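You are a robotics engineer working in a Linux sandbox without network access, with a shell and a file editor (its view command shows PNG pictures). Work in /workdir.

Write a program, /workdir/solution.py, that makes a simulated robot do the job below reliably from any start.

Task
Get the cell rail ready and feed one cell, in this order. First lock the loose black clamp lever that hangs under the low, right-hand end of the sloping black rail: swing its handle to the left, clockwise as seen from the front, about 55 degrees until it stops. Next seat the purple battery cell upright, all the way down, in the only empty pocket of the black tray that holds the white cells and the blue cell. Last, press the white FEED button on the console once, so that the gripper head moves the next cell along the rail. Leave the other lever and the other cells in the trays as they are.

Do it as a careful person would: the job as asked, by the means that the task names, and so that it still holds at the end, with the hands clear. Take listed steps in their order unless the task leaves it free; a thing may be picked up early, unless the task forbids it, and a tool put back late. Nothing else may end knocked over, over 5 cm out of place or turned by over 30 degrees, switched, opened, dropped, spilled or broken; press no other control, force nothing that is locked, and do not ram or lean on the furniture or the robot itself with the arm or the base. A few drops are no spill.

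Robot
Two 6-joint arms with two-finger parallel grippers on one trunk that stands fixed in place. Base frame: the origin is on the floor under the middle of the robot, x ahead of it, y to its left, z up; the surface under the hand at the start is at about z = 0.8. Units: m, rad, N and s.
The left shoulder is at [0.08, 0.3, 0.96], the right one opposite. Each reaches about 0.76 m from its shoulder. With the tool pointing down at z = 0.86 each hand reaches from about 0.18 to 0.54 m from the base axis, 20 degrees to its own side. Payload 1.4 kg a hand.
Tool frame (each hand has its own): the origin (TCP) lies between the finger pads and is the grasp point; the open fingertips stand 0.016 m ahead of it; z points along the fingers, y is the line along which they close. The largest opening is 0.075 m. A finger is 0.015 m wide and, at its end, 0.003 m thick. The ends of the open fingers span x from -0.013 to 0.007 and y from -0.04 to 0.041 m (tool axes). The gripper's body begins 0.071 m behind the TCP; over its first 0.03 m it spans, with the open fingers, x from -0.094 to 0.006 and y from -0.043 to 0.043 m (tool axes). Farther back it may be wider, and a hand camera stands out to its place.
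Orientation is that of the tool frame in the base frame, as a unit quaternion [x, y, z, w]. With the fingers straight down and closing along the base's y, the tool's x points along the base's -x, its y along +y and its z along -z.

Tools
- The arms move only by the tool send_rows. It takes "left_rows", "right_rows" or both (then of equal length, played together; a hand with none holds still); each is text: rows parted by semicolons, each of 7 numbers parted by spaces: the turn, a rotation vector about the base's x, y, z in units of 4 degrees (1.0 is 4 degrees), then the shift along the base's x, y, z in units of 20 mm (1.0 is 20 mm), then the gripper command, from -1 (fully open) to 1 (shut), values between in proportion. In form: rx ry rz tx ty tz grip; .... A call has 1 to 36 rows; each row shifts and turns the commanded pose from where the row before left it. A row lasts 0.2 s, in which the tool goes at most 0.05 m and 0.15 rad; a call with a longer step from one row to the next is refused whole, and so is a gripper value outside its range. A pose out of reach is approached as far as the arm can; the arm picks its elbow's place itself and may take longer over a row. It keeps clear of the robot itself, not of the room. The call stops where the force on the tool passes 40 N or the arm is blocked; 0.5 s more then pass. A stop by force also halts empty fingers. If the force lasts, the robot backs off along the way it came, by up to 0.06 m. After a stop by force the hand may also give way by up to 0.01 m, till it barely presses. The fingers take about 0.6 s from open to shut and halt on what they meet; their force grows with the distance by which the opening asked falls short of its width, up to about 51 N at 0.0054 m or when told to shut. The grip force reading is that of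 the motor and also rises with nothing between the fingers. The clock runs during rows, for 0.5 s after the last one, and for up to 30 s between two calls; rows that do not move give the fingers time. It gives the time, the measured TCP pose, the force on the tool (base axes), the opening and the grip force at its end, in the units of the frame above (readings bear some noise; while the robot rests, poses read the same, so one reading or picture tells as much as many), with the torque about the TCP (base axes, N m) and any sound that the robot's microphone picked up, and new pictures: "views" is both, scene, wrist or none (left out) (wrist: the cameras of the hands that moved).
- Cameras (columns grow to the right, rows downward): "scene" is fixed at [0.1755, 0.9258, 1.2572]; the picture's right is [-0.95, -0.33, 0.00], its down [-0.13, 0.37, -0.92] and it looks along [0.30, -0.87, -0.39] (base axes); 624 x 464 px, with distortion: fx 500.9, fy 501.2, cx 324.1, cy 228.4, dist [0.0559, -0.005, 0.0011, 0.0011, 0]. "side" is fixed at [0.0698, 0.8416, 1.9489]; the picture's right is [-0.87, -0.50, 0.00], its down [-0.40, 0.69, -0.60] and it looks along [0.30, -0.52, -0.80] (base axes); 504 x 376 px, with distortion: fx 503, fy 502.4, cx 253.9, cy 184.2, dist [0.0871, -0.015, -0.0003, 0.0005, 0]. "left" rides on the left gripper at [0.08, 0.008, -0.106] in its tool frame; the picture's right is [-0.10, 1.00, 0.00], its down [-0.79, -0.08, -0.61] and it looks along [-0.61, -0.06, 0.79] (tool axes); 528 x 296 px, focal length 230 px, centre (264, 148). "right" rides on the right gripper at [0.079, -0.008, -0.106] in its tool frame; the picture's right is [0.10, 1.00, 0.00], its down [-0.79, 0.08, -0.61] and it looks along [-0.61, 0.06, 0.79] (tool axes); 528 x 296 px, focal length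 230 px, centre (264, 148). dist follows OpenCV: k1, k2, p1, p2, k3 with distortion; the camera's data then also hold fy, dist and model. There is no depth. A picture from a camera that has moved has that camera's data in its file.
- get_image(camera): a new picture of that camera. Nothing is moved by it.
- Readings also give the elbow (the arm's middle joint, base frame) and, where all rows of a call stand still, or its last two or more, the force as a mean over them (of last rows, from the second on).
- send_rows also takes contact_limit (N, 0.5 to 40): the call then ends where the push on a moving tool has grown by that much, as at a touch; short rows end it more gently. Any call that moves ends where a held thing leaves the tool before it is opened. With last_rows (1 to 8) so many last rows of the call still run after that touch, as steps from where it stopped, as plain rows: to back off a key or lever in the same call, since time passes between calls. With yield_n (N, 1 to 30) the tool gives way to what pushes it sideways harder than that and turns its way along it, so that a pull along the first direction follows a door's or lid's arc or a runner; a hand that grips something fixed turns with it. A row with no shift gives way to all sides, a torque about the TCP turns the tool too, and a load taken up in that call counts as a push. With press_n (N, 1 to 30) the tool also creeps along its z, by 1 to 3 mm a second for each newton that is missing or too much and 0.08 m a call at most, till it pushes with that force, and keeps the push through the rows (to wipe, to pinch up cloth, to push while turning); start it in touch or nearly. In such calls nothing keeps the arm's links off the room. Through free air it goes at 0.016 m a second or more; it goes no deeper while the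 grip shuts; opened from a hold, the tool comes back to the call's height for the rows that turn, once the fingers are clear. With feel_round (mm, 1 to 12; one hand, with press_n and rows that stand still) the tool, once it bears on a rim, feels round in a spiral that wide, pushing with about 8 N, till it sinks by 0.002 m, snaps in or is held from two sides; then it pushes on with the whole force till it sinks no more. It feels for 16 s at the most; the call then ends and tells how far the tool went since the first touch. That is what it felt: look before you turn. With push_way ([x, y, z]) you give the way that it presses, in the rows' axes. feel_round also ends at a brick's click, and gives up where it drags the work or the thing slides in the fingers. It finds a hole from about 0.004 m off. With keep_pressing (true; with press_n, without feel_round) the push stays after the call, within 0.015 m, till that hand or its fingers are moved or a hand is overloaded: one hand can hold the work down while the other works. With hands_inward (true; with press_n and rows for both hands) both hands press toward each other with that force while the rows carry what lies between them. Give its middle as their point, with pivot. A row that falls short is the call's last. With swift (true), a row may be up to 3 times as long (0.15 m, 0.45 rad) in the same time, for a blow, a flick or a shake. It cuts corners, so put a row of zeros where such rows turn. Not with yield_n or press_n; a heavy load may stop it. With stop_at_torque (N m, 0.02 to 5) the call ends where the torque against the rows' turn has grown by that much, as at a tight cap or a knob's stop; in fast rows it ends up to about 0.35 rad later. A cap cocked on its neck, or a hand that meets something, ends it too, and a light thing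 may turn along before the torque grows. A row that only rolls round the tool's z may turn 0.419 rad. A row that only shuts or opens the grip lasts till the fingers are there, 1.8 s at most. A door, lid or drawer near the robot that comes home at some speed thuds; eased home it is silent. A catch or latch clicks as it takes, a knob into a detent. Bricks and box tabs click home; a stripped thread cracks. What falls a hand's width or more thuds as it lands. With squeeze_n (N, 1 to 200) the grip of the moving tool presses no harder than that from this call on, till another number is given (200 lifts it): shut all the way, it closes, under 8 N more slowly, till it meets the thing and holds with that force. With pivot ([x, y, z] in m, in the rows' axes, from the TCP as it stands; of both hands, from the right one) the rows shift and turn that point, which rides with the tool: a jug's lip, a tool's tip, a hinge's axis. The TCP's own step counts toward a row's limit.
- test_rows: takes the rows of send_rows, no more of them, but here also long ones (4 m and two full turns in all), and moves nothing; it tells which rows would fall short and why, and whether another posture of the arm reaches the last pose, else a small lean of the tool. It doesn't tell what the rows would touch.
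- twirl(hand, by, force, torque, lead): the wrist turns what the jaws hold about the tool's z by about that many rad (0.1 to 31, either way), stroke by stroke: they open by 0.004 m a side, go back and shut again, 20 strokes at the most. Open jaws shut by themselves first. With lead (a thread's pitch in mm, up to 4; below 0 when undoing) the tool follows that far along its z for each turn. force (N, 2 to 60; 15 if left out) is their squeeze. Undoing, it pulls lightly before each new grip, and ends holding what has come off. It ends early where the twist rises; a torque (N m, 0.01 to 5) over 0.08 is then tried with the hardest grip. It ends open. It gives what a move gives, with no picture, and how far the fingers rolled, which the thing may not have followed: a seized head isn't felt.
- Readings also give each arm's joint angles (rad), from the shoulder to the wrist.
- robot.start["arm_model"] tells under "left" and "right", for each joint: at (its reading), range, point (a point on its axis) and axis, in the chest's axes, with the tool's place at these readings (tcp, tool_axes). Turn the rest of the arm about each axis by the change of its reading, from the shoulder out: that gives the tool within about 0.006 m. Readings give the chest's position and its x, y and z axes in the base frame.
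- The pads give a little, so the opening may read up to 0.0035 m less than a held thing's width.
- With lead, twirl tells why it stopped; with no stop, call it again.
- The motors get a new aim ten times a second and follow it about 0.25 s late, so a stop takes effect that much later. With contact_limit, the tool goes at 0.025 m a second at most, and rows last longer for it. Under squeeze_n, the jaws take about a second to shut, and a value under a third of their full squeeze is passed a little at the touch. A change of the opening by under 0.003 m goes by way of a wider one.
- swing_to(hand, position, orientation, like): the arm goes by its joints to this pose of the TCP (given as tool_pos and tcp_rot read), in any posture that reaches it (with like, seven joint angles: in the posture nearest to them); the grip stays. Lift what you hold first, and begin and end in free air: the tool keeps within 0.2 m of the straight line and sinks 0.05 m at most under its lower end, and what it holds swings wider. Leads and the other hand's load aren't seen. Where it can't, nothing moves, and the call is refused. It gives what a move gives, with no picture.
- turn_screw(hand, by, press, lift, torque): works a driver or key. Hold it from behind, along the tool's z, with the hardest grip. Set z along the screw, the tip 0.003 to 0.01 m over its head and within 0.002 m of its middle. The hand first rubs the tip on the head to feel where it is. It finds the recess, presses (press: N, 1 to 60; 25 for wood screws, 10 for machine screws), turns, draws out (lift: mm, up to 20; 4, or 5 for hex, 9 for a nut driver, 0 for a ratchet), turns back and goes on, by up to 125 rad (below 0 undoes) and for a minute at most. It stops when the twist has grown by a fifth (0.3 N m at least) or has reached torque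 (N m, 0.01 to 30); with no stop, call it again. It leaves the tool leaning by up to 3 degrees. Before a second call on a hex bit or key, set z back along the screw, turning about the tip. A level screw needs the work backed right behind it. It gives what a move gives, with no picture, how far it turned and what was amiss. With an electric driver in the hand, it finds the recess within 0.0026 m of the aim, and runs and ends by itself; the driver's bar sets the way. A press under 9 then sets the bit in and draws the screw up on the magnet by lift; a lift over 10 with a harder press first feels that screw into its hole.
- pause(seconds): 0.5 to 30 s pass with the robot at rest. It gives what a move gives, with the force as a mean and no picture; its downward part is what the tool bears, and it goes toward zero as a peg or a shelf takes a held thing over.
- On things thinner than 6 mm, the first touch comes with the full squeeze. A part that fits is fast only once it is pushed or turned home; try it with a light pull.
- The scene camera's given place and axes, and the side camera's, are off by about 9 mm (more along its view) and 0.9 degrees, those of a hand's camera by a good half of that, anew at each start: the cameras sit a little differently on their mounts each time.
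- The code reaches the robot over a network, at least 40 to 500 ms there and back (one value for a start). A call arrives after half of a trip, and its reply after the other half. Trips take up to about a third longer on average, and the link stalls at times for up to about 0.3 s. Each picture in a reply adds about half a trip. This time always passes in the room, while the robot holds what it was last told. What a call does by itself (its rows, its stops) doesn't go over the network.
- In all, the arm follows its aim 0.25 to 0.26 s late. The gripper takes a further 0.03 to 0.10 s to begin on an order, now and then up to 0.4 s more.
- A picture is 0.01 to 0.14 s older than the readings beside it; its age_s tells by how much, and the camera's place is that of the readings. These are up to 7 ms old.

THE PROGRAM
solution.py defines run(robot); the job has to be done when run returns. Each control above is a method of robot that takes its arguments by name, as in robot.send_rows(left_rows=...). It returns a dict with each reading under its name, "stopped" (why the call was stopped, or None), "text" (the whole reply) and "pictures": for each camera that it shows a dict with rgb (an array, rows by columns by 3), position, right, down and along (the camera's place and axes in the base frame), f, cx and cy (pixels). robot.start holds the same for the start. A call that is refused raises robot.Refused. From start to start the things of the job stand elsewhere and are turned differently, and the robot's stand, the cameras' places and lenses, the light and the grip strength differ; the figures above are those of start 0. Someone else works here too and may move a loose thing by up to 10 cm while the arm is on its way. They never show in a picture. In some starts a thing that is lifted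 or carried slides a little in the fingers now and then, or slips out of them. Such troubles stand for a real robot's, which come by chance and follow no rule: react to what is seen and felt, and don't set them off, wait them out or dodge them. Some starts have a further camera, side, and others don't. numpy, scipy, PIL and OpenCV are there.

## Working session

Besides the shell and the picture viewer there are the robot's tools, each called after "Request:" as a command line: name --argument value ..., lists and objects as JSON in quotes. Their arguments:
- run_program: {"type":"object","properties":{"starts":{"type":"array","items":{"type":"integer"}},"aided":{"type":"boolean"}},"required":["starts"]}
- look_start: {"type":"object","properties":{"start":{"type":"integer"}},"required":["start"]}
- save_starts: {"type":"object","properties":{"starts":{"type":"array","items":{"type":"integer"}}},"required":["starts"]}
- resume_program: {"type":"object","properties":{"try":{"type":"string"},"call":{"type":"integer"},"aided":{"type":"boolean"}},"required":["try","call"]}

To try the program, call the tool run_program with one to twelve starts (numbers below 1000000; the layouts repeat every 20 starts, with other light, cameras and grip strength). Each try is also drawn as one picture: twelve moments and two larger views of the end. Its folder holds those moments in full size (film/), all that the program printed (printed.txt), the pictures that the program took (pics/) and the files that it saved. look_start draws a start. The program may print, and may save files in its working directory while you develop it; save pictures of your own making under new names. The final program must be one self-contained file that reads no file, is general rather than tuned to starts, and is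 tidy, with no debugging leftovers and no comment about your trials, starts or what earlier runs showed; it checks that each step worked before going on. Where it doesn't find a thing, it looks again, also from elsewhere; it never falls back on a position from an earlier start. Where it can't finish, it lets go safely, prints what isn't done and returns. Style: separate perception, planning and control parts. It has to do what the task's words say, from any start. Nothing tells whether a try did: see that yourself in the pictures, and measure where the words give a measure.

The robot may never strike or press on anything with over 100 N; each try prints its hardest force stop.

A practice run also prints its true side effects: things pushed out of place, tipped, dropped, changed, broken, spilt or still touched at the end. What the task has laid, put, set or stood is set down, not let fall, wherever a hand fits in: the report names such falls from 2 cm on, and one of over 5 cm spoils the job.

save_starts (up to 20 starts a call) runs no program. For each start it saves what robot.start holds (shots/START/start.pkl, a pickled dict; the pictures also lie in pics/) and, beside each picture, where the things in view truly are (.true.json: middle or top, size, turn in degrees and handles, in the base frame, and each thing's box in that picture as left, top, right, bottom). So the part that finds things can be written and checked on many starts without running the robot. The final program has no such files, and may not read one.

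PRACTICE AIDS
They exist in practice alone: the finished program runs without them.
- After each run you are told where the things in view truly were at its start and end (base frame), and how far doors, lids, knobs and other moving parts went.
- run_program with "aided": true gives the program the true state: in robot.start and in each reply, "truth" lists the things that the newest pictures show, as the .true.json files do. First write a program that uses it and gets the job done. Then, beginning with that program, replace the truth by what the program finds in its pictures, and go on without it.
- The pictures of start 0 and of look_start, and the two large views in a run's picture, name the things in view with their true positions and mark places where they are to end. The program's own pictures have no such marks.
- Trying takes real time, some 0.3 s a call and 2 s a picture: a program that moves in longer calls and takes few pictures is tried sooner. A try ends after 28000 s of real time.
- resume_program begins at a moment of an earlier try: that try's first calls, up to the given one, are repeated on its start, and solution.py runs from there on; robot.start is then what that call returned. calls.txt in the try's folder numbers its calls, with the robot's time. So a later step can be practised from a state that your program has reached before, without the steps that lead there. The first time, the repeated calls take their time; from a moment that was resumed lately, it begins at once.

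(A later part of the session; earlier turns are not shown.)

Request:
run_program --starts '[9,13,18,3]' --aided true

```text
start 9: the program ran to its end; ended at 69 s after 32 calls; force stops 0; side effects: none; picture: runs/005_start9/film.png
truly, at the start (base frame, m): right black clamp lever middle [0.801, -0.433, 0.982], turned to 55.0 degrees (shut 0.0, open 55.0); purple returned cell middle [0.291, -0.367, 0.835], turned 63.0 degrees; black infeed tray pocket eight top [0.428, -0.147, 0.803], turned -90.0 degrees; white feed button middle [0.517, -0.229, 0.857], slid to -0.0 (shut 0.0, open 0.003); yellow label button middle [0.517, -0.309, 0.857], slid to -0.0 (shut 0.0, open 0.003); blue push button middle [0.517, -0.269, 0.857], slid to -0.0 (shut 0.0, open 0.003); tester contact pin middle [0.522, 0.288, 0.854], slid to -0.0 (shut 0.0, open 0.004); green cycle button middle [0.517, -0.349, 0.857], slid to -0.0 (shut 0.0, open 0.003); black reset button middle [0.517, -0.389, 0.857], slid to -0.0 (shut 0.0, open 0.003); new cell middle [0.39, -0.147, 0.838], turned -61.0 degrees; orange charge button middle [0.52, 0.402, 0.845], slid to -0.0 (shut 0.0, open 0.003); red tester probe middle [0.522, 0.18, 0.856], slid to 0.0 (shut 0.0, open 0.013); red emergency stop middle [0.517, -0.442, 0.877], slid to 0.0 (shut 0.0, open 0.006); new cell middle [0.39, -0.109, 0.838], turned -99.0 degrees; blue returned cell middle [0.428, -0.109, 0.838], turned -70.0 degrees; red charger probe middle [0.518, 0.471, 0.856], slid to 0.0 (shut 0.0, open 0.013)
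truly, at the end (base frame, m): right black clamp lever middle [0.801, -0.433, 0.982], turned to 55.0 degrees (shut 0.0, open 55.0); purple returned cell middle [0.291, -0.367, 0.835], turned 63.0 degrees; black infeed tray pocket eight top [0.428, -0.147, 0.803], turned -90.0 degrees; white feed button middle [0.517, -0.229, 0.857], slid to -0.0 (shut 0.0, open 0.003); tester contact pin middle [0.522, 0.288, 0.854], slid to -0.0 (shut 0.0, open 0.004); orange charge button middle [0.52, 0.402, 0.845], slid to -0.0 (shut 0.0, open 0.003); red tester probe middle [0.522, 0.18, 0.856], slid to 0.0 (shut 0.0, open 0.013); red emergency stop middle [0.517, -0.442, 0.877], slid to 0.0 (shut 0.0, open 0.006); black reset button middle [0.517, -0.389, 0.857], slid to -0.0 (shut 0.0, open 0.003); red main switch middle [0.571, -0.442, 0.862], turned to 90.0 degrees (shut 0.0, open 90.0); green cycle button middle [0.517, -0.349, 0.857], slid to -0.0 (shut 0.0, open 0.003); red charger probe middle [0.518, 0.471, 0.856], slid to 0.0 (shut 0.0, open 0.013); yellow label button middle [0.517, -0.309, 0.857], slid to -0.0 (shut 0.0, open 0.003); black charge dial middle [0.597, 0.422, 0.849], turned to 0.0 degrees (shut 0.0, open 90.0); labelled cell middle [0.483, 0.079, 0.838], turned -27.0 degrees; green test button middle [0.603, 0.172, 0.845], slid to -0.0 (shut 0.0, open 0.003)
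truly, parts that move: right black clamp lever turns from 0 (shut) to 55 (open) degrees: 55 at the start, 55 to 55 on the way, 55 at the end; white feed button slides from 0 (shut) to 3 (open) mm: -0 at the start, -0 to -0 on the way, -0 at the end; yellow label button slides from 0 (shut) to 3 (open) mm: -0 at the start, -0 to -0 on the way, -0 at the end; blue push button slides from 0 (shut) to 3 (open) mm: -0 at the start, -0 to -0 on the way, -0 at the end; tester contact pin slides from 0 (shut) to 4 (open) mm: -0 at the start, -0 to -0 on the way, -0 at the end; green cycle button slides from 0 (shut) to 3 (open) mm: -0 at the start, -0 to -0 on the way, -0 at the end; black reset button slides from 0 (shut) to 3 (open) mm: -0 at the start, -0 to -0 on the way, -0 at the end; orange charge button slides from 0 (shut) to 3 (open) mm: -0 at the start, -0 to -0 on the way, -0 at the end
] w 0.075 None
12  t 21.5 cmd [ 0.33  -0.329  0.96 ] err mm [0.1 0.3 1.7] deg [ 0.08  0.03 -0.04] F [2.0, -0.6, 2.6] w 0.075 None
13  t 23.5 cmd [ 0.42  -0.329  0.97 ] err mm [-5.6  0.7 -3.2] deg [ 0.1   0.65 -0.08] F [-3.1, 0.2, -0.3] w 0.075 None
14  t 26.1 cmd [ 0.46  -0.329  0.97 ] err mm [-2.  -1.6  1.1] deg [-0.13 -0.58 -0.44] F [-4.3, 1.2, -1.0] w 0.075 None
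15  t 29.5 cmd [ 0.46  -0.279  0.97 ] err mm [-0.3  0.2  0.7] deg [-0.12 -0.34  0.04] F [-1.9, -2.2, -1.4] w 0.075 None
16  t 31.7 cmd [ 0.46  -0.309  0.99 ] err mm [-1.3  0.6 -3. ] deg [-0.38  0.03  0.23] F [-2.0, 0.9, -2.3] w 0.075 None
17  t 36.5 cmd [ 0.46  -0.309  0.99 ] err mm [ 0.6 -0.5 -3.3] deg [ 0.35  0.34 -0.45] F [3.9, 0.0, 1.4] w 0.075 None
18  t 39.2 cmd [ 0.5   -0.249  0.97 ] err mm [-1.9 -3.5  2.3] deg [-0.15 -0.55  0.07] F [-4.9, -0.9, -2.2] w 0.075 None
19  t 41.0 cmd [ 0.517 -0.229  0.92 ] err mm [ 0.5 -2.2  6.3] deg [-0.05 -0.79 -0.06] F [0.8, -0.2, 1.2] w 0.075 None
20  t 42.4 cmd [ 0.517 -0.229  0.9  ] err mm [ 0.4 -1.8  6.2] deg [-0.05 -0.79 -0.06] F [1.3, 0.3, 1.5] w 0.075 None
21  t 45.4 cmd [ 0.328 -0.187  0.98 ] err mm [ 4.1 -0.6  0.8] deg [ 0.2  -0.33 -0.03] F [3.8, 0.6, 0.9] w 0.075 None
22  t 47.2 cmd [ 0.368 -0.177  0.95 ] err mm [-3.8  0.5  1.2] deg [-0.08  0.23  0.56] F [-3.2, -1.4, -1.7] w 0.075 None
23  t 49.0 cmd [ 0.408 -0.157  0.92 ] err mm [-1.9 -0.3  0.1] deg [-0.13  0.33  0.21] F [-5.6, -2.4, -0.8] w 0.075 None
24  t 50.4 cmd [ 0.428 -0.147  0.915] err mm [ 0.1 -0.5  1.6] deg [ 0.13 -0.32 -0.11] F [-3.4, -1.4, 0.1] w 0.075 None
25  t 52.6 cmd [ 0.378 -0.177  1.   ] err mm [-0.1 -0.9 -3.7] deg [-0.16  0.11  0.23] F [-1.4, 0.2, -2.2] w 0.075 None
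26  t 55.9 cmd [ 0.52  -0.401  1.02 ] err mm [-4.3 -0.5  0.4] deg [-0.2   0.38  0.15] F [-4.5, 1.7, -2.1] w 0.075 None
27  t 58.1 cmd [ 0.62  -0.421  0.98 ] err mm [-3.7 -0.4  3. ] deg [-0.1   0.34  0.21] F [-5.9, 1.4, -1.0] w 0.075 None
28  t 60.1 cmd [ 0.7   -0.421  0.97 ] err mm [-3.2 -2.   3.8] deg [-0.07  0.07 -0.08] F [-7.4, 1.3, -1.4] w 0.075 None
29  t 61.6 cmd [ 0.72  -0.391  0.97 ] err mm [-0.6 -1.2  7.1] deg [-0.34 -0.66 -0.13] F [0.7, 0.3, 0.9] w 0.075 None
30  t 63.4 cmd [ 0.72  -0.451  0.96 ] err mm [-1.5  6.6  6.3] deg [-0.31 -0.57  0.69] F [-6.9, 2.4, -0.5] w 0.075 None
31  t 65.1 cmd [ 0.74  -0.451  0.94 ] err mm [ 0.1  2.6 11.6] deg [-0.54 -0.86  0.2 ] F [4.5, -1.1, 1.5] w 0.0 None
32  t 68.5 cmd [ 0.5   -0.421  1.05 ] err mm [ 0.6  1.8 -3.5] deg [-0.    0.55  0.13] F [-2.8, 1.9, -3.8] w 0.0 None

start 13: the program ran to its end; ended at 66 s after 32 calls; force stops 0; side effects: none; picture: runs/005_start13/film.png
truly, at the start (base frame, m): right black clamp lever middle [0.801, -0.283, 0.982], turned to 55.0 degrees (shut 0.0, open 55.0); purple returned cell middle [0.417, -0.066, 0.835], turned -25.0 degrees; black infeed tray pocket eight top [0.629, 0.003, 0.803], turned -90.0 degrees; white feed button middle [0.517, -0.079, 0.857], slid to -0.0 (shut 0.0, open 0.003); red emergency stop middle [0.517, -0.292, 0.877], slid to 0.0 (shut 0.0, open 0.006); red tester probe middle [0.522, 0.33, 0.856], slid to 0.0 (shut 0.0, open 0.013); black reset button middle [0.517, -0.239, 0.857], slid to -0.0 (shut 0.0, open 0.003); green cycle button middle [0.517, -0.199, 0.857], slid to -0.0 (shut 0.0, open 0.003); red main switch middle [0.571, -0.292, 0.862], turned to 90.0 degrees (shut 0.0, open 90.0); yellow label button middle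 [0.517, -0.159, 0.857], slid to -0.0 (shut 0.0, open 0.003); green test button middle [0.603, 0.322, 0.845], slid to -0.0 (shut 0.0, open 0.003); blue push button middle [0.517, -0.119, 0.857], slid to -0.0 (shut 0.0, open 0.003); green finished tray middle [0.627, 0.21, 0.813], turned -90.0 degrees; cleaning brush middle [0.52, -0.52, 0.817], turned -96.0 degrees; new cell middle [0.591, 0.117, 0.838], turned -110.0 degrees; labelled cell middle [0.646, 0.191, 0.838], turned -161.0 degrees
truly, at the end (base frame, m): right black clamp lever middle [0.801, -0.283, 0.982], turned to 55.0 degrees (shut 0.0, open 55.0); purple returned cell middle [0.417, -0.066, 0.835], turned -25.0 degrees; black infeed tray pocket eight top [0.629, 0.003, 0.803], turned -90.0 degrees; white feed button middle [0.517, -0.079, 0.857], slid to -0.0 (shut 0.0, open 0.003); red tester probe middle [0.522, 0.33, 0.856], slid to 0.0 (shut 0.0, open 0.013); red emergency stop middle [0.517, -0.292, 0.877], slid to 0.0 (shut 0.0, open 0.006); black reset button middle [0.517, -0.239, 0.857], slid to -0.0 (shut 0.0, open 0.003); red main switch middle [0.571, -0.292, 0.862], turned to 90.0 degrees (shut 0.0, open 90.0); green cycle button middle [0.517, -0.199, 0.857], slid to -0.0 (shut 0.0, open 0.003); green test button middle [0.603, 0.322, 0.845], slid to -0.0 (shut 0.0, open 0.003); yellow label button middle [0.517, -0.159, 0.857], slid to -0.0 (shut 0.0, open 0.003); blue push button middle [0.517, -0.119, 0.857], slid to -0.0 (shut 0.0, open 0.003); green finished tray middle [0.627, 0.21, 0.813], turned -90.0 degrees; new cell middle [0.591, 0.117, 0.838], turned -110.0 degrees; black pusher rod middle [0.749, -0.391, 1.081], slid to 0.0 (shut 0.0, open 0.212); labelled cell middle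 [0.646, 0.191, 0.838], turned -161.0 degrees
truly, parts that move: right black clamp lever turns from 0 (shut) to 55 (open) degrees: 55 at the start, 55 to 55 on the way, 55 at the end; white feed button slides from 0 (shut) to 3 (open) mm: -0 at the start, -0 to -0 on the way, -0 at the end; red emergency stop slides from 0 (shut) to 6 (open) mm: 0 at the start, 0 to 0 on the way, 0 at the end; red tester probe slides from 0 (shut) to 13 (open) mm: 0 at the start, 0 to 0 on the way, 0 at the end; black reset button slides from 0 (shut) to 3 (open) mm: -0 at the start, -0 to -0 on the way, -0 at the end; green cycle button slides from 0 (shut) to 3 (open) mm: -0 at the start, -0 to -0 on the way, -0 at the end; red main switch turns from 0 (shut) to 90 (open) degrees: 90 at the start, 90 to 90 on the way, 90 at the end; yellow label button slides from 0 (shut) to 3 (open) mm: -0 at the start, -0 to -0 on the way, -0 at the end
1 cmd [ 0.33  -0.179  0.96 ] err mm [-1.3  0.9  0.1] deg [-0.05  0.25 -0.01] F [0.0, 0.1, 0.3] w 0.0749 None
13  t 23.0 cmd [ 0.42  -0.179  0.97 ] err mm [-4.6 -0.9 -1.5] deg [-0.28  0.3   0.01] F [-3.2, -1.1, -1.3] w 0.0749 None
14  t 25.5 cmd [ 0.46  -0.179  0.97 ] err mm [-1.9 -0.7  1.8] deg [-0.13 -0.25 -0.1 ] F [-4.9, -2.0, -1.7] w 0.0749 None
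15  t 28.8 cmd [ 0.46  -0.129  0.97 ] err mm [-1.8 -1.4  1.5] deg [ 0.41 -0.18  0.16] F [-4.5, -2.8, -2.5] w 0.0749 None
16  t 30.6 cmd [ 0.46  -0.159  0.99 ] err mm [ 0.2 -1.2 -5.3] deg [-0.54  0.51  0.39] F [1.0, 0.6, -1.9] w 0.0749 None
17  t 35.4 cmd [ 0.46  -0.159  0.99 ] err mm [ 0.6 -0.6 -4.3] deg [ 0.    0.54 -0.25] F [1.2, 0.6, -0.1] w 0.0749 None
18  t 38.1 cmd [ 0.5   -0.099  0.97 ] err mm [ 0.3 -1.3  3.1] deg [-0.13 -0.44  0.12] F [0.1, -1.6, 0.5] w 0.0749 None
19  t 39.8 cmd [ 0.517 -0.079  0.92 ] err mm [-0.6 -3.7  3.5] deg [-0.28  0.21 -0.19] F [-5.0, -2.7, -1.4] w 0.0749 None
20  t 41.1 cmd [ 0.517 -0.079  0.9  ] err mm [-0.4 -3.2 -7.7] deg [-0.61  1.08 -0.1 ] F [0.0, -0.6, -1.3] w 0.0749 None
21  t 43.0 cmd [ 0.529 -0.037  0.98 ] err mm [ 0.  -3.7 -6.7] deg [-0.62  1.02 -0.25] F [1.1, -0.8, -0.7] w 0.0749 None
22  t 44.8 cmd [ 0.569 -0.027  0.95 ] err mm [-3.7 -0.1  3.8] deg [-0.3   0.32  0.24] F [-3.0, -0.9, -0.2] w 0.0749 None
23  t 46.6 cmd [ 0.609 -0.007  0.92 ] err mm [-1.5  0.6  7.4] deg [ 0.07 -0.05  0.21] F [-4.2, -1.1, 0.2] w 0.0749 None
24  t 48.1 cmd [0.629 0.003 0.915] err mm [-5.  -1.2  3.2] deg [-0.25  0.48  0.1 ] F [-6.4, -2.7, 0.0] w 0.0749 None
25  t 50.3 cmd [ 0.579 -0.027  1.   ] err mm [ 0.2  1.6 -7.6] deg [-0.45  0.61  0.16] F [-10.1, -5.0, -6.0] w 0.0749 None
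26  t 53.3 cmd [ 0.52  -0.251  1.02 ] err mm [ 2.   1.1 -4.1] deg [-0.13  0.16  0.01] F [3.8, 0.5, 2.4] w 0.0749 None
27  t 55.4 cmd [ 0.62  -0.271  0.98 ] err mm [-2.   0.3  3.5] deg [-0.14 -0.33  0.08] F [-1.0, 0.6, 0.4] w 0.0749 None
28  t 57.4 cmd [ 0.7   -0.271  0.97 ] err mm [-3.7  1.4  2.5] deg [-0.2   0.17  0.27] F [-7.8, 0.1, -1.8] w 0.0749 None
29  t 58.9 cmd [ 0.72  -0.241  0.97 ] err mm [-2.6 -2.   2.1] deg [-0.17  0.35 -0.03] F [-8.3, -1.3, -1.8] w 0.0749 None
30  t 60.5 cmd [ 0.72  -0.301  0.96 ] err mm [ 1.2 25.8  7.3] deg [ 0.04 -0.83  2.76] F [2.2, 5.2, 2.6] w 0.0744 None
31  t 62.2 cmd [ 0.74  -0.301  0.94 ] err mm [-0.7  6.   9.5] deg [-0.32 -0.83  1.09] F [-10.8, 0.7, -0.7] w 0.0 None
32  t 65.5 cmd [ 0.5   -0.271  1.05 ] err mm [ 2.7 -3.3 -5.2] deg [-0.11  0.53  0.12] F [2.2, 0.0, -0.1] w 0.0 None

start 18: the program ran to its end; ended at 64 s after 32 calls; force stops 0; side effects: none; picture: runs/005_start18/film.png
truly, at the start (base frame, m): right black clamp lever middle [0.801, 0.217, 0.982], turned to 55.0 degrees (shut 0.0, open 55.0); purple returned cell middle [0.394, 0.281, 0.835], turned 92.0 degrees; black infeed tray pocket eight top [0.6, 0.503, 0.803], turned -90.0 degrees; white feed button middle [0.517, 0.421, 0.857], slid to -0.0 (shut 0.0, open 0.003); green cycle button middle [0.517, 0.301, 0.857], slid to -0.0 (shut 0.0, open 0.003); black reset button middle [0.517, 0.261, 0.857], slid to -0.0 (shut 0.0, open 0.003); yellow label button middle [0.517, 0.341, 0.857], slid to -0.0 (shut 0.0, open 0.003); blue push button middle [0.517, 0.381, 0.857], slid to -0.0 (shut 0.0, open 0.003); red emergency stop middle [0.517, 0.208, 0.877], slid to 0.0 (shut 0.0, open 0.006); red air valve middle [0.544, -0.312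, 0.935], turned to 90.0 degrees (shut 0.0, open 90.0); black pressure knob middle [0.544, -0.357, 0.942], turned to 250.0 degrees (shut 0.0, open 300.0); red main switch middle [0.571, 0.208, 0.862], turned to 90.0 degrees (shut 0.0, open 90.0); sponge middle [0.525, -0.15, 0.816]; top right drawer middle [0.401, -0.378, 0.647], slid to 0.0 (shut 0.0, open 0.38); new cell middle [0.562, 0.503, 0.838], turned -61.0 degrees; new cell middle [0.562, 0.541, 0.838], turned -99.0 degrees
truly, at the end (base frame, m): right black clamp lever middle [0.801, 0.217, 0.982], turned to 55.0 degrees (shut 0.0, open 55.0); purple returned cell middle [0.394, 0.281, 0.835], turned 92.0 degrees; white feed button middle [0.517, 0.421, 0.857], slid to -0.0 (shut 0.0, open 0.003); red air valve middle [0.544, -0.312, 0.935], turned to 90.0 degrees (shut 0.0, open 90.0); red emergency stop middle [0.517, 0.208, 0.877], slid to 0.0 (shut 0.0, open 0.006); black pressure knob middle [0.544, -0.357, 0.942], turned to 250.0 degrees (shut 0.0, open 300.0); black reset button middle [0.517, 0.261, 0.857], slid to -0.0 (shut 0.0, open 0.003); red main switch middle [0.571, 0.208, 0.862], turned to 90.0 degrees (shut 0.0, open 90.0); green cycle button middle [0.517, 0.301, 0.857], slid to -0.0 (shut 0.0, open 0.003); sponge middle [0.525, -0.15, 0.816]; yellow label button middle [0.517, 0.341, 0.857], slid to -0.0 (shut 0.0, open 0.003); blue push button middle [0.517, 0.381, 0.857], slid to -0.0 (shut 0.0, open 0.003); top right drawer middle [0.401, -0.378, 0.647], slid to 0.0 (shut 0.0, open 0.38); black pusher rod middle [0.749, 0.109, 1.081], slid to 0.0 (shut 0.0, open 0.212); cleaning brush middle [0.52, -0.02, 0.817], turned -96.0 degrees; lab beaker middle [0.72, -0.3, 0.847], turned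 -90.0 degrees
truly, parts that move: right black clamp lever turns from 0 (shut) to 55 (open) degrees: 55 at the start, 55 to 55 on the way, 55 at the end; white feed button slides from 0 (shut) to 3 (open) mm: -0 at the start, -0 to -0 on the way, -0 at the end; green cycle button slides from 0 (shut) to 3 (open) mm: -0 at the start, -0 to -0 on the way, -0 at the end; black reset button slides from 0 (shut) to 3 (open) mm: -0 at the start, -0 to -0 on the way, -0 at the end; yellow label button slides from 0 (shut) to 3 (open) mm: -0 at the start, -0 to -0 on the way, -0 at the end; blue push button slides from 0 (shut) to 3 (open) mm: -0 at the start, -0 to -0 on the way, -0 at the end; red emergency stop slides from 0 (shut) to 6 (open) mm: 0 at the start, 0 to 0 on the way, 0 at the end; red air valve turns from 0 (shut) to 90 (open) degrees: 90 at the start, 90 to 90 on the way, 90 at the end
 ] err mm [-0.2 -2.8 -0.2] deg [-0.19  0.3  -0.23] F [2.0, -0.4, 2.1] w 0.075 None
12  t 20.1 cmd [0.33  0.321 0.96 ] err mm [ 0.3 -1.1  1.6] deg [-0.15  0.18  0.08] F [1.1, -0.2, 2.2] w 0.075 None
13  t 22.0 cmd [0.42  0.321 0.97 ] err mm [-4.4  1.2 -1.7] deg [-0.1   0.44  0.47] F [-4.2, 0.7, -1.3] w 0.075 None
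14  t 24.4 cmd [0.46  0.321 0.97 ] err mm [-2.5 -1.6  3.5] deg [-0.22 -0.13 -0.12] F [-5.0, 1.3, -2.0] w 0.075 None
15  t 27.8 cmd [0.46  0.371 0.97 ] err mm [-0.2 -0.8  2. ] deg [0.26 0.02 0.23] F [-3.4, -1.6, -1.0] w 0.075 None
16  t 29.9 cmd [0.46  0.341 0.99 ] err mm [-1.  -0.1 -5.1] deg [-0.52  0.72  0.42] F [1.8, 0.3, -0.9] w 0.075 None
17  t 34.5 cmd [0.46  0.341 0.99 ] err mm [ 1.1  0.  -2.7] deg [ 0.41  0.58 -0.39] F [5.3, 0.9, 1.6] w 0.075 None
18  t 37.2 cmd [0.5   0.401 0.97 ] err mm [-0.8 -1.9  4.2] deg [-0.18 -0.42  0.25] F [-3.7, -0.9, -1.8] w 0.075 None
19  t 38.8 cmd [0.517 0.421 0.92 ] err mm [-0.6 -2.1  7.2] deg [-0.05 -1.01 -0.25] F [-1.5, 0.5, 1.1] w 0.075 None
20  t 40.1 cmd [0.517 0.421 0.9  ] err mm [-0.2 -1.7  7.2] deg [-0.07 -0.89 -0.24] F [-0.8, 0.0, 0.2] w 0.075 None
21  t 41.9 cmd [0.5   0.463 0.98 ] err mm [ 1.4 -2.   3. ] deg [ 0.14 -0.61 -0.24] F [0.1, 0.6, 1.6] w 0.075 None
22  t 43.6 cmd [0.54  0.473 0.95 ] err mm [0.4 0.3 5.1] deg [-0.04 -0.65 -0.06] F [1.7, 0.6, 2.4] w 0.075 None
23  t 45.3 cmd [0.58  0.493 0.92 ] err mm [-1.  -3.2  4.2] deg [-0.17 -0.03 -0.39] F [-7.8, -2.5, -1.9] w 0.075 None
24  t 46.6 cmd [0.6   0.503 0.915] err mm [ 0.2 -1.3  6.2] deg [-0.11 -0.52 -0.27] F [-4.2, -1.8, -0.5] w 0.075 None
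25  t 48.7 cmd [0.55  0.473 1.   ] err mm [ -2.1   2.3 -11.9] deg [-0.54  1.09  0.26] F [0.5, 0.1, -2.8] w 0.075 None
26  t 51.7 cmd [0.52  0.249 1.02 ] err mm [-0.4 -1.  -3.1] deg [-0.17  0.9  -0.23] F [4.4, 0.3, 2.0] w 0.075 None
27  t 53.8 cmd [0.62  0.229 0.98 ] err mm [-2.1  2.   4.6] deg [-0.16 -0.15  0.09] F [-3.1, 0.7, -0.4] w 0.075 None
28  t 55.7 cmd [0.7   0.229 0.97 ] err mm [-2.5 -3.1  4.1] deg [-0.16 -0.28 -0.34] F [-8.7, 0.9, -2.2] w 0.075 None
29  t 57.1 cmd [0.72  0.259 0.97 ] err mm [-1.  -2.  10.7] deg [-0.15 -0.92 -0.35] F [-0.5, -0.7, 2.5] w 0.075 None
30  t 58.8 cmd [0.72  0.199 0.96 ] err mm [-1.8 25.5 12.4] deg [ 0.1  -0.22  2.54] F [-13.9, 6.8, -0.4] w 0.0746 None
31  t 60.2 cmd [0.74  0.199 0.94 ] err mm [ 1.   7.2 16.9] deg [-0.58 -1.57  0.76] F [-7.4, 2.8, 0.2] w 0.0 None
32  t 63.5 cmd [0.5   0.229 1.05 ] err mm [ 0.4  2.3 -5. ] deg [0.01 0.37 0.37] F [0.0, 0.9, -0.9] w 0.0 None

start 3: the program ran to its end; ended at 62 s after 32 calls; force stops 0; side effects: none; picture: runs/005_start3/film.png
truly, at the start (base frame, m): right black clamp lever middle [0.801, -0.383, 0.982], turned to 55.0 degrees (shut 0.0, open 55.0); purple returned cell middle [0.294, -0.104, 0.835], turned -63.0 degrees; black infeed tray pocket eight top [0.499, -0.097, 0.803], turned -90.0 degrees; white feed button middle [0.517, -0.179, 0.857], slid to -0.0 (shut 0.0, open 0.003); green cycle button middle [0.517, -0.299, 0.857], slid to -0.0 (shut 0.0, open 0.003); black reset button middle [0.517, -0.339, 0.857], slid to -0.0 (shut 0.0, open 0.003); yellow label button middle [0.517, -0.259, 0.857], slid to -0.0 (shut 0.0, open 0.003); tester contact pin middle [0.522, 0.338, 0.854], slid to -0.0 (shut 0.0, open 0.004); red tester probe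 middle [0.522, 0.23, 0.856], slid to 0.0 (shut 0.0, open 0.013); blue push button middle [0.517, -0.219, 0.857], slid to -0.0 (shut 0.0, open 0.003); red emergency stop middle [0.517, -0.392, 0.877], slid to 0.0 (shut 0.0, open 0.006); orange charge button middle [0.52, 0.452, 0.845], slid to -0.0 (shut 0.0, open 0.003); red main switch middle [0.571, -0.392, 0.862], turned to 90.0 degrees (shut 0.0, open 90.0); new cell middle [0.461, -0.097, 0.838], turned -61.0 degrees; green test button middle [0.603, 0.222, 0.845], slid to -0.0 (shut 0.0, open 0.003); green finished tray middle [0.497, 0.11, 0.813], turned -90.0 degrees
truly, at the end (base frame, m): right black clamp lever middle [0.801, -0.383, 0.982], turned to 55.0 degrees (shut 0.0, open 55.0); purple returned cell middle [0.294, -0.104, 0.835], turned -63.0 degrees; white feed button middle [0.517, -0.179, 0.857], slid to -0.0 (shut 0.0, open 0.003); tester contact pin middle [0.522, 0.338, 0.854], slid to -0.0 (shut 0.0, open 0.004); red tester probe middle [0.522, 0.23, 0.856], slid to 0.0 (shut 0.0, open 0.013); red emergency stop middle [0.517, -0.392, 0.877], slid to 0.0 (shut 0.0, open 0.006); black reset button middle [0.517, -0.339, 0.857], slid to -0.0 (shut 0.0, open 0.003); red main switch middle [0.571, -0.392, 0.862], turned to 90.0 degrees (shut 0.0, open 90.0); orange charge button middle [0.52, 0.452, 0.845], slid to -0.0 (shut 0.0, open 0.003); green cycle button middle [0.517, -0.299, 0.857], slid to -0.0 (shut 0.0, open 0.003); yellow label button middle [0.517, -0.259, 0.857], slid to -0.0 (shut 0.0, open 0.003); green test button middle [0.603, 0.222, 0.845], slid to -0.0 (shut 0.0, open 0.003); green finished tray middle [0.497, 0.11, 0.813], turned -90.0 degrees; labelled cell middle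 [0.554, 0.129, 0.838], turned -27.0 degrees; labelled cell middle [0.516, 0.091, 0.838], turned -161.0 degrees; blue push button middle [0.517, -0.219, 0.857], slid to -0.0 (shut 0.0, open 0.003)
truly, parts that move: right black clamp lever turns from 0 (shut) to 55 (open) degrees: 55 at the start, 55 to 55 on the way, 55 at the end; white feed button slides from 0 (shut) to 3 (open) mm: -0 at the start, -0 to -0 on the way, -0 at the end; green cycle button slides from 0 (shut) to 3 (open) mm: -0 at the start, -0 to -0 on the way, -0 at the end; black reset button slides from 0 (shut) to 3 (open) mm: -0 at the start, -0 to -0 on the way, -0 at the end; yellow label button slides from 0 (shut) to 3 (open) mm: -0 at the start, -0 to -0 on the way, -0 at the end; tester contact pin slides from 0 (shut) to 4 (open) mm: -0 at the start, -0 to -0 on the way, -0 at the end; red tester probe slides from 0 (shut) to 13 (open) mm: 0 at the start, 0 to 0 on the way, 0 at the end; blue push button slides from 0 (shut) to 3 (open) mm: -0 at the start, -0 to -0 on the way, -0 at the end
.7] w 0.075 None
12  t 19.5 cmd [ 0.33  -0.279  0.96 ] err mm [2.  0.3 1.1] deg [ 0.05  0.08 -0.09] F [2.1, 0.3, 0.7] w 0.075 None
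13  t 21.3 cmd [ 0.42  -0.279  0.97 ] err mm [-4.   1.9 -2.5] deg [0.08 0.8  0.3 ] F [-3.4, 1.1, -1.4] w 0.075 None
14  t 23.7 cmd [ 0.46  -0.279  0.97 ] err mm [-0.1 -0.7  1.2] deg [-0.09 -0.42 -0.39] F [-3.7, -0.7, -1.2] w 0.075 None
15  t 26.9 cmd [ 0.46  -0.229  0.97 ] err mm [-0.6 -1.9  1. ] deg [ 0.32 -0.11  0.37] F [-2.9, -1.6, -2.1] w 0.075 None
16  t 28.9 cmd [ 0.46  -0.259  0.99 ] err mm [-1.1  0.6 -5.1] deg [-0.41  0.42  0.54] F [-0.6, 0.2, -2.4] w 0.075 None
17  t 33.5 cmd [ 0.46  -0.259  0.99 ] err mm [ 0.4 -0.9 -3.3] deg [ 0.19  0.47 -0.31] F [5.0, -0.2, 1.4] w 0.075 None
18  t 36.1 cmd [ 0.5   -0.199  0.97 ] err mm [ 0.5 -3.5  2.5] deg [-0.27 -0.41 -0.  ] F [-5.5, -2.0, -2.2] w 0.075 None
19  t 37.7 cmd [ 0.517 -0.179  0.92 ] err mm [ 0.5 -1.3  5.7] deg [ 0.1  -0.64  0.01] F [0.4, 0.6, 1.1] w 0.075 None
20  t 39.0 cmd [ 0.517 -0.179  0.9  ] err mm [ 1.7 -1.   6.5] deg [ 0.16 -0.98 -0.1 ] F [0.0, -0.7, 2.0] w 0.075 None
21  t 41.2 cmd [ 0.399 -0.137  0.98 ] err mm [ 4.8  0.8 -0.8] deg [ 0.2  -0.4   0.09] F [4.0, 1.2, 1.3] w 0.075 None
22  t 42.8 cmd [ 0.439 -0.127  0.95 ] err mm [-4.7 -0.3  2.5] deg [-0.05  0.16  0.4 ] F [-4.9, -1.5, -1.1] w 0.075 None
23  t 44.4 cmd [ 0.479 -0.107  0.92 ] err mm [-3.5 -0.6  3.3] deg [-0.04  0.04  0.31] F [-6.0, -2.9, -1.1] w 0.075 None
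24  t 45.6 cmd [ 0.499 -0.097  0.915] err mm [-0.7  0.4  3.4] deg [ 0.19 -0.5   0.25] F [-5.1, -1.9, -1.4] w 0.075 None
25  t 47.6 cmd [ 0.449 -0.127  1.   ] err mm [-0.2  1.9 -6.7] deg [-0.16  0.4   0.46] F [2.2, 1.3, 0.4] w 0.075 None
26  t 50.6 cmd [ 0.52  -0.351  1.02 ] err mm [-1.7 -0.1 -2.1] deg [-0.39  0.77  0.06] F [0.7, 0.5, 0.1] w 0.075 None
27  t 52.5 cmd [ 0.62  -0.371  0.98 ] err mm [-4.4  2.1  0.2] deg [-0.21  0.37  0.3 ] F [-7.0, 0.6, -1.9] w 0.075 None
28  t 54.3 cmd [ 0.7   -0.371  0.97 ] err mm [-5.4 -2.5  2.4] deg [-0.2   0.14  0.02] F [-7.0, 0.7, -1.2] w 0.075 None
29  t 55.8 cmd [ 0.72  -0.341  0.97 ] err mm [-2.3 -2.4 10.4] deg [-0.17 -0.92 -0.1 ] F [-4.6, -0.2, 0.0] w 0.075 None
30  t 57.4 cmd [ 0.72  -0.401  0.96 ] err mm [-1.8 18.3  5.3] deg [ 0.21 -0.39  2.09] F [-8.2, 4.5, -0.8] w 0.0747 None
31  t 58.8 cmd [ 0.74  -0.401  0.94 ] err mm [-2.5  3.1  2.7] deg [ 0.   -0.27  0.39] F [-8.3, 1.6, -1.7] w 0.0 None
32  t 62.0 cmd [ 0.5   -0.371  1.05 ] err mm [ 1.8  2.  -8.8] deg [-0.03  0.84  0.23] F [0.7, 1.3, -3.0] w 0.0 None
```

```bash
cd /workdir && ls && ls runs exp v | head -100 && cat exp/base.py && cat exp/e2.py && cat exp/vis.py
```

```text
exp
lst.py
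lst2.py
mont.py
pics
runs
shots
solution.py
start0
v
zoom.py
exp:
base.py
e1.py
e2.py
fing.pkl
fing.py
man.py
vis.py

runs:
003_start12
004_start0
004_start2
005_start13
005_start18
005_start3
005_start9

v:
a.png
b.png
c.png
import numpy as np, pickle, time
from scipy.spatial.transform import Rotation as Ro
np.set_printoptions(precision=4,suppress=True,linewidth=200)
def rv(v): return Ro.from_rotvec(v).as_matrix()
def lg(R): return Ro.from_matrix(R).as_rotvec()
DOWN=np.diag([-1.,1,-1])
def ori(yaw=0,pitch=0,roll=0):
    "pitch>0: fingers point forward"
    return rv([0,0,np.radians(yaw)])@rv([0,-np.radians(pitch),0])@DOWN@rv([0,0,np.radians(roll)])
class Kin:
    def __init__(s,start,hand):
        m=start['arm_model'][hand]; I=[0,1,3,4,5,6]
        s.at=np.array(m['at'])[I]; s.rng=np.array(m['range'])[I]; c=np.array([0,0,.96])
        s.pt=np.array(m['point'])[I]+c; s.ax=np.array(m['axis'])[I]; s.ax/=np.linalg.norm(s.ax,axis=1)[:,None]
        s.tcp=np.array(m['tcp'])+c; s.R=Ro.from_matrix(np.array(m['tool_axes']).T).as_matrix()
    def fk(s,q,jac=False):
        R=np.eye(3);t=np.zeros(3);A=[];P=[]
        for a,p,d in zip(s.ax,s.pt,q-s.at):
            A.append(R@a);P.append(R@p+t)
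            r=rv(a*d); t=t+R@(p-r@p); R=R@r
        p=R@s.tcp+t
        if jac:
            A=np.array(A);P=np.array(P)
            return p,R@s.R,np.vstack([np.cross(A,p-P).T,A.T]),A,P
        return p,R@s.R
    def ik(s,p,R,q=None):
        q=s.at.copy() if q is None else q.copy()
        for i in range(100):
            pp,RR,J,_,_=s.fk(q,True); e=np.r_[p-pp,.2*lg(R@RR.T)]
            if np.linalg.norm(e)<1e-5: break
            J[3:]*=.2
            d=np.linalg.solve(J.T@J+1e-5*np.eye(6),J.T@e); d*=min(1,.3/np.abs(d).max())
            q=np.clip(q+d,s.rng[:,0],s.rng[:,1])
        return q,np.linalg.norm(e)
def joints(r,h): return np.array(r[h+'_joint angles'])[[0,1,3,4,5,6]]
def pose(r,h): return np.array(r[h+'_tool_pos']),Ro.from_quat(r[h+'_tcp_rot']).as_matrix()
class Arm:
    def __init__(s,robot,h,log):
        s.robot=robot;s.h=h;s.p,s.R=pose(robot.start,h);s.g=-1;s.log=log;s.last=robot.start
    def go(s,p=None,R=None,g=None,views='none',step=.025,turn=.1,hold=1,tag='',**kw):
        p=s.p if p is None else np.array(p,float);R=s.R if R is None else R
        if g is not None:s.g=g
        d=p-s.p;w=lg(R@s.R.T)
        n=max(1,int(np.ceil(max(np.linalg.norm(d)/step,np.linalg.norm(w)/turn))))
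        row=' '.join('%.5f'%x for x in np.r_[np.degrees(w)/4/n,d/.02/n,s.g])
        rows=[row]*n+['0 0 0 0 0 0 %.4f'%s.g]*hold
        r=s.robot.send_rows(**{s.h+'_rows':';'.join(rows)},views=views,**kw)
        s.p,s.R=p,R;s.last=r
        pp,RR=pose(r,s.h)
        print(len(s.log),tag,'t',r['time_s'],'cmd',p,'err mm',(pp-p)*1e3,'deg',np.degrees(lg(RR@R.T)).round(2),'F',r[s.h+'_contact_force'],'w',r[s.h+'_width'],r['stopped'])
        s.log.append(dict(r,cmd=(p,R,s.g),tag=tag,hand=s.h))
        return r
def truth(r):
    t=r['truth']; t=t if isinstance(t,list) else t['things']
    return {x['name']:x for x in t}
def reach_ori(k,p,pitch,dyaw=0,roll=0):
    p=np.array(p,float)
    az=np.degrees(np.arctan2(p[1]-k.pt[0,1],p[0]-.06))
    while pitch<90:
        R=ori(az+dyaw,pitch,roll); q,e=k.ik(p,R)
        if e<1e-4 and q[2]>.5 and q[3]<1.5: break
        pitch+=3
    return R
def run(robot):
    log=[dict(robot.start)]
    try:
        T=truth(robot.start)
        y0=T['white feed button']['centre'][1]
        h='left' if y0>0.2 else 'right'; sy=.3 if h=='left' else -.3
        a=Arm(robot,h,log); k=Kin(robot.start,h)
        def go(p,pitch,dyaw=0,roll=0,views='wrist',**kw): return a.go(p,reach_ori(k,p,pitch,dyaw,roll),views=views,hold=2,**kw)
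        go([.39,sy,.99],0)
        px,py,_=T['black infeed tray pocket eight']['top']
        go([.42,y0-.1,1.05],15)
        go([.40,y0-.1,1.00],25)
        go([.42,y0-.1,1.05],15)
        go([.42,y0-.05,1.05],15,roll=10)
        go([.42,y0-.1,1.05],15)
        go([.42,y0-.14,1.05],15,roll=-10)
        go([.42,y0-.1,1.05],15)
        go([.44,y0-.1,1.1],25)
        go([.42,y0-.1,1.05],15)
        go([.32,y0-.1,1.05],35)
        go([.33,y0-.1,.96],45)
        go([.42,y0-.1,.97],45)
        go([.46,y0-.1,.97],20,30)
        go([.46,y0-.05,.97],20,-35)
        go([.46,y0-.08,.99],15,0,50)
        go([.46,y0-.08,.99],15,0,-50)
        go([.50,y0-.02,.97],15)
        go([.517,y0,.92],15)
        go([.517,y0,.90],15)
        go([px-.1,py-.04,.98],15)
        go([px-.06,py-.03,.95],15)
        go([px-.02,py-.01,.92],15)
        go([px,py,.915],15)
        go([px-.05,py-.03,1.0],15,views='none')
        ly=y0-.192
        go([.52,ly+.02,1.02],35)
        go([.62,ly,.98],45)
        go([.70,ly,.97],55)
        go([.72,ly+.03,.97],60)
        go([.72,ly-.03,.96],60,views='both')
        go([.74,ly-.03,.94],60,g=1)
        go([.5,ly,1.05],30)
    finally:
        pickle.dump(log,open('log.pkl','wb'))
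import cv2
from base import *
from scipy.optimize import least_squares
F,CX,CY=229.8,263.5,147.5
def T(R,p):
    M=np.eye(4);M[:3,:3]=R;M[:3,3]=p;return M
def camT(pic):
    R=Ro.from_matrix(np.array([pic['right'],pic['down'],pic['along']]).T).as_matrix()
    return T(R,pic['position'])
def toolT(r,h):
    p,R=pose(r,h);return T(R,p)
def ex(x): return T(rv(x[3:6]),x[:3])
inv=np.linalg.inv
def proj(C,P):
    Q=(np.asarray(P)-C[:3,3])@C[:3,:3]
    return Q[...,:2]/Q[...,2:]*F+[CX,CY]
def nominal(h):
    s=1 if h=='left' else -1
    r=np.array([-.0975*s,.9952,0]);a=np.array([-.609,-.0597*s,.7909]);d=np.cross(a,r)
    return T(Ro.from_matrix(np.array([r,d,a]).T).as_matrix(),[.0794,.0077*s,-.106])
def gray(rgb): return rgb.astype(np.float32).mean(2)
def search(img,p,n,reach,minc=4,tang=(-1,0,1),bias=0.0):
    s=np.arange(-reach-1,reach+1.01,.5)
    t=n[:,::-1]*[1,-1]
    prof=0
    for k in tang:
        q=(p[:,None]+k*t[:,None]+s[None,:,None]*n[:,None]).astype(np.float32)
        prof=prof+cv2.remap(img,q[...,0],q[...,1],cv2.INTER_CUBIC,borderMode=cv2.BORDER_REPLICATE)/len(tang)
    d=prof[:,2:]-prof[:,:-2]; ss=s[1:-1]
    i=np.argmax(d[:,1:-1]*(1-bias*(ss[1:-1]/reach)**2),1)+1; j=np.arange(len(p))
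    a,b,c=d[j,i-1],d[j,i],d[j,i+1]
    off=ss[i]+.5*np.clip(.5*(a-c)/np.minimum(a-2*b+c,-1e-6),-1,1)
    ok=(b>minc)&(b>=a)&(b>=c)
    q=p+off[:,None]*n
    ok&=(q[:,0]>2)&(q[:,0]<img.shape[1]-3)&(q[:,1]>2)&(q[:,1]<img.shape[0]-3)
    return q,ok,b
def draw(rgb,sets,s=2,gamma=.7):
    im=cv2.resize((255*(rgb[...,::-1]/255.)**gamma).astype(np.uint8),None,fx=s,fy=s,interpolation=cv2.INTER_CUBIC)
    for pts,col in sets:
        for p in pts:
            if np.all(np.abs(p)<3000): cv2.circle(im,tuple(int(round(16*((v+.5)*s-.5))) for v in p),14,col,-1,cv2.LINE_AA,4)
    return im
```

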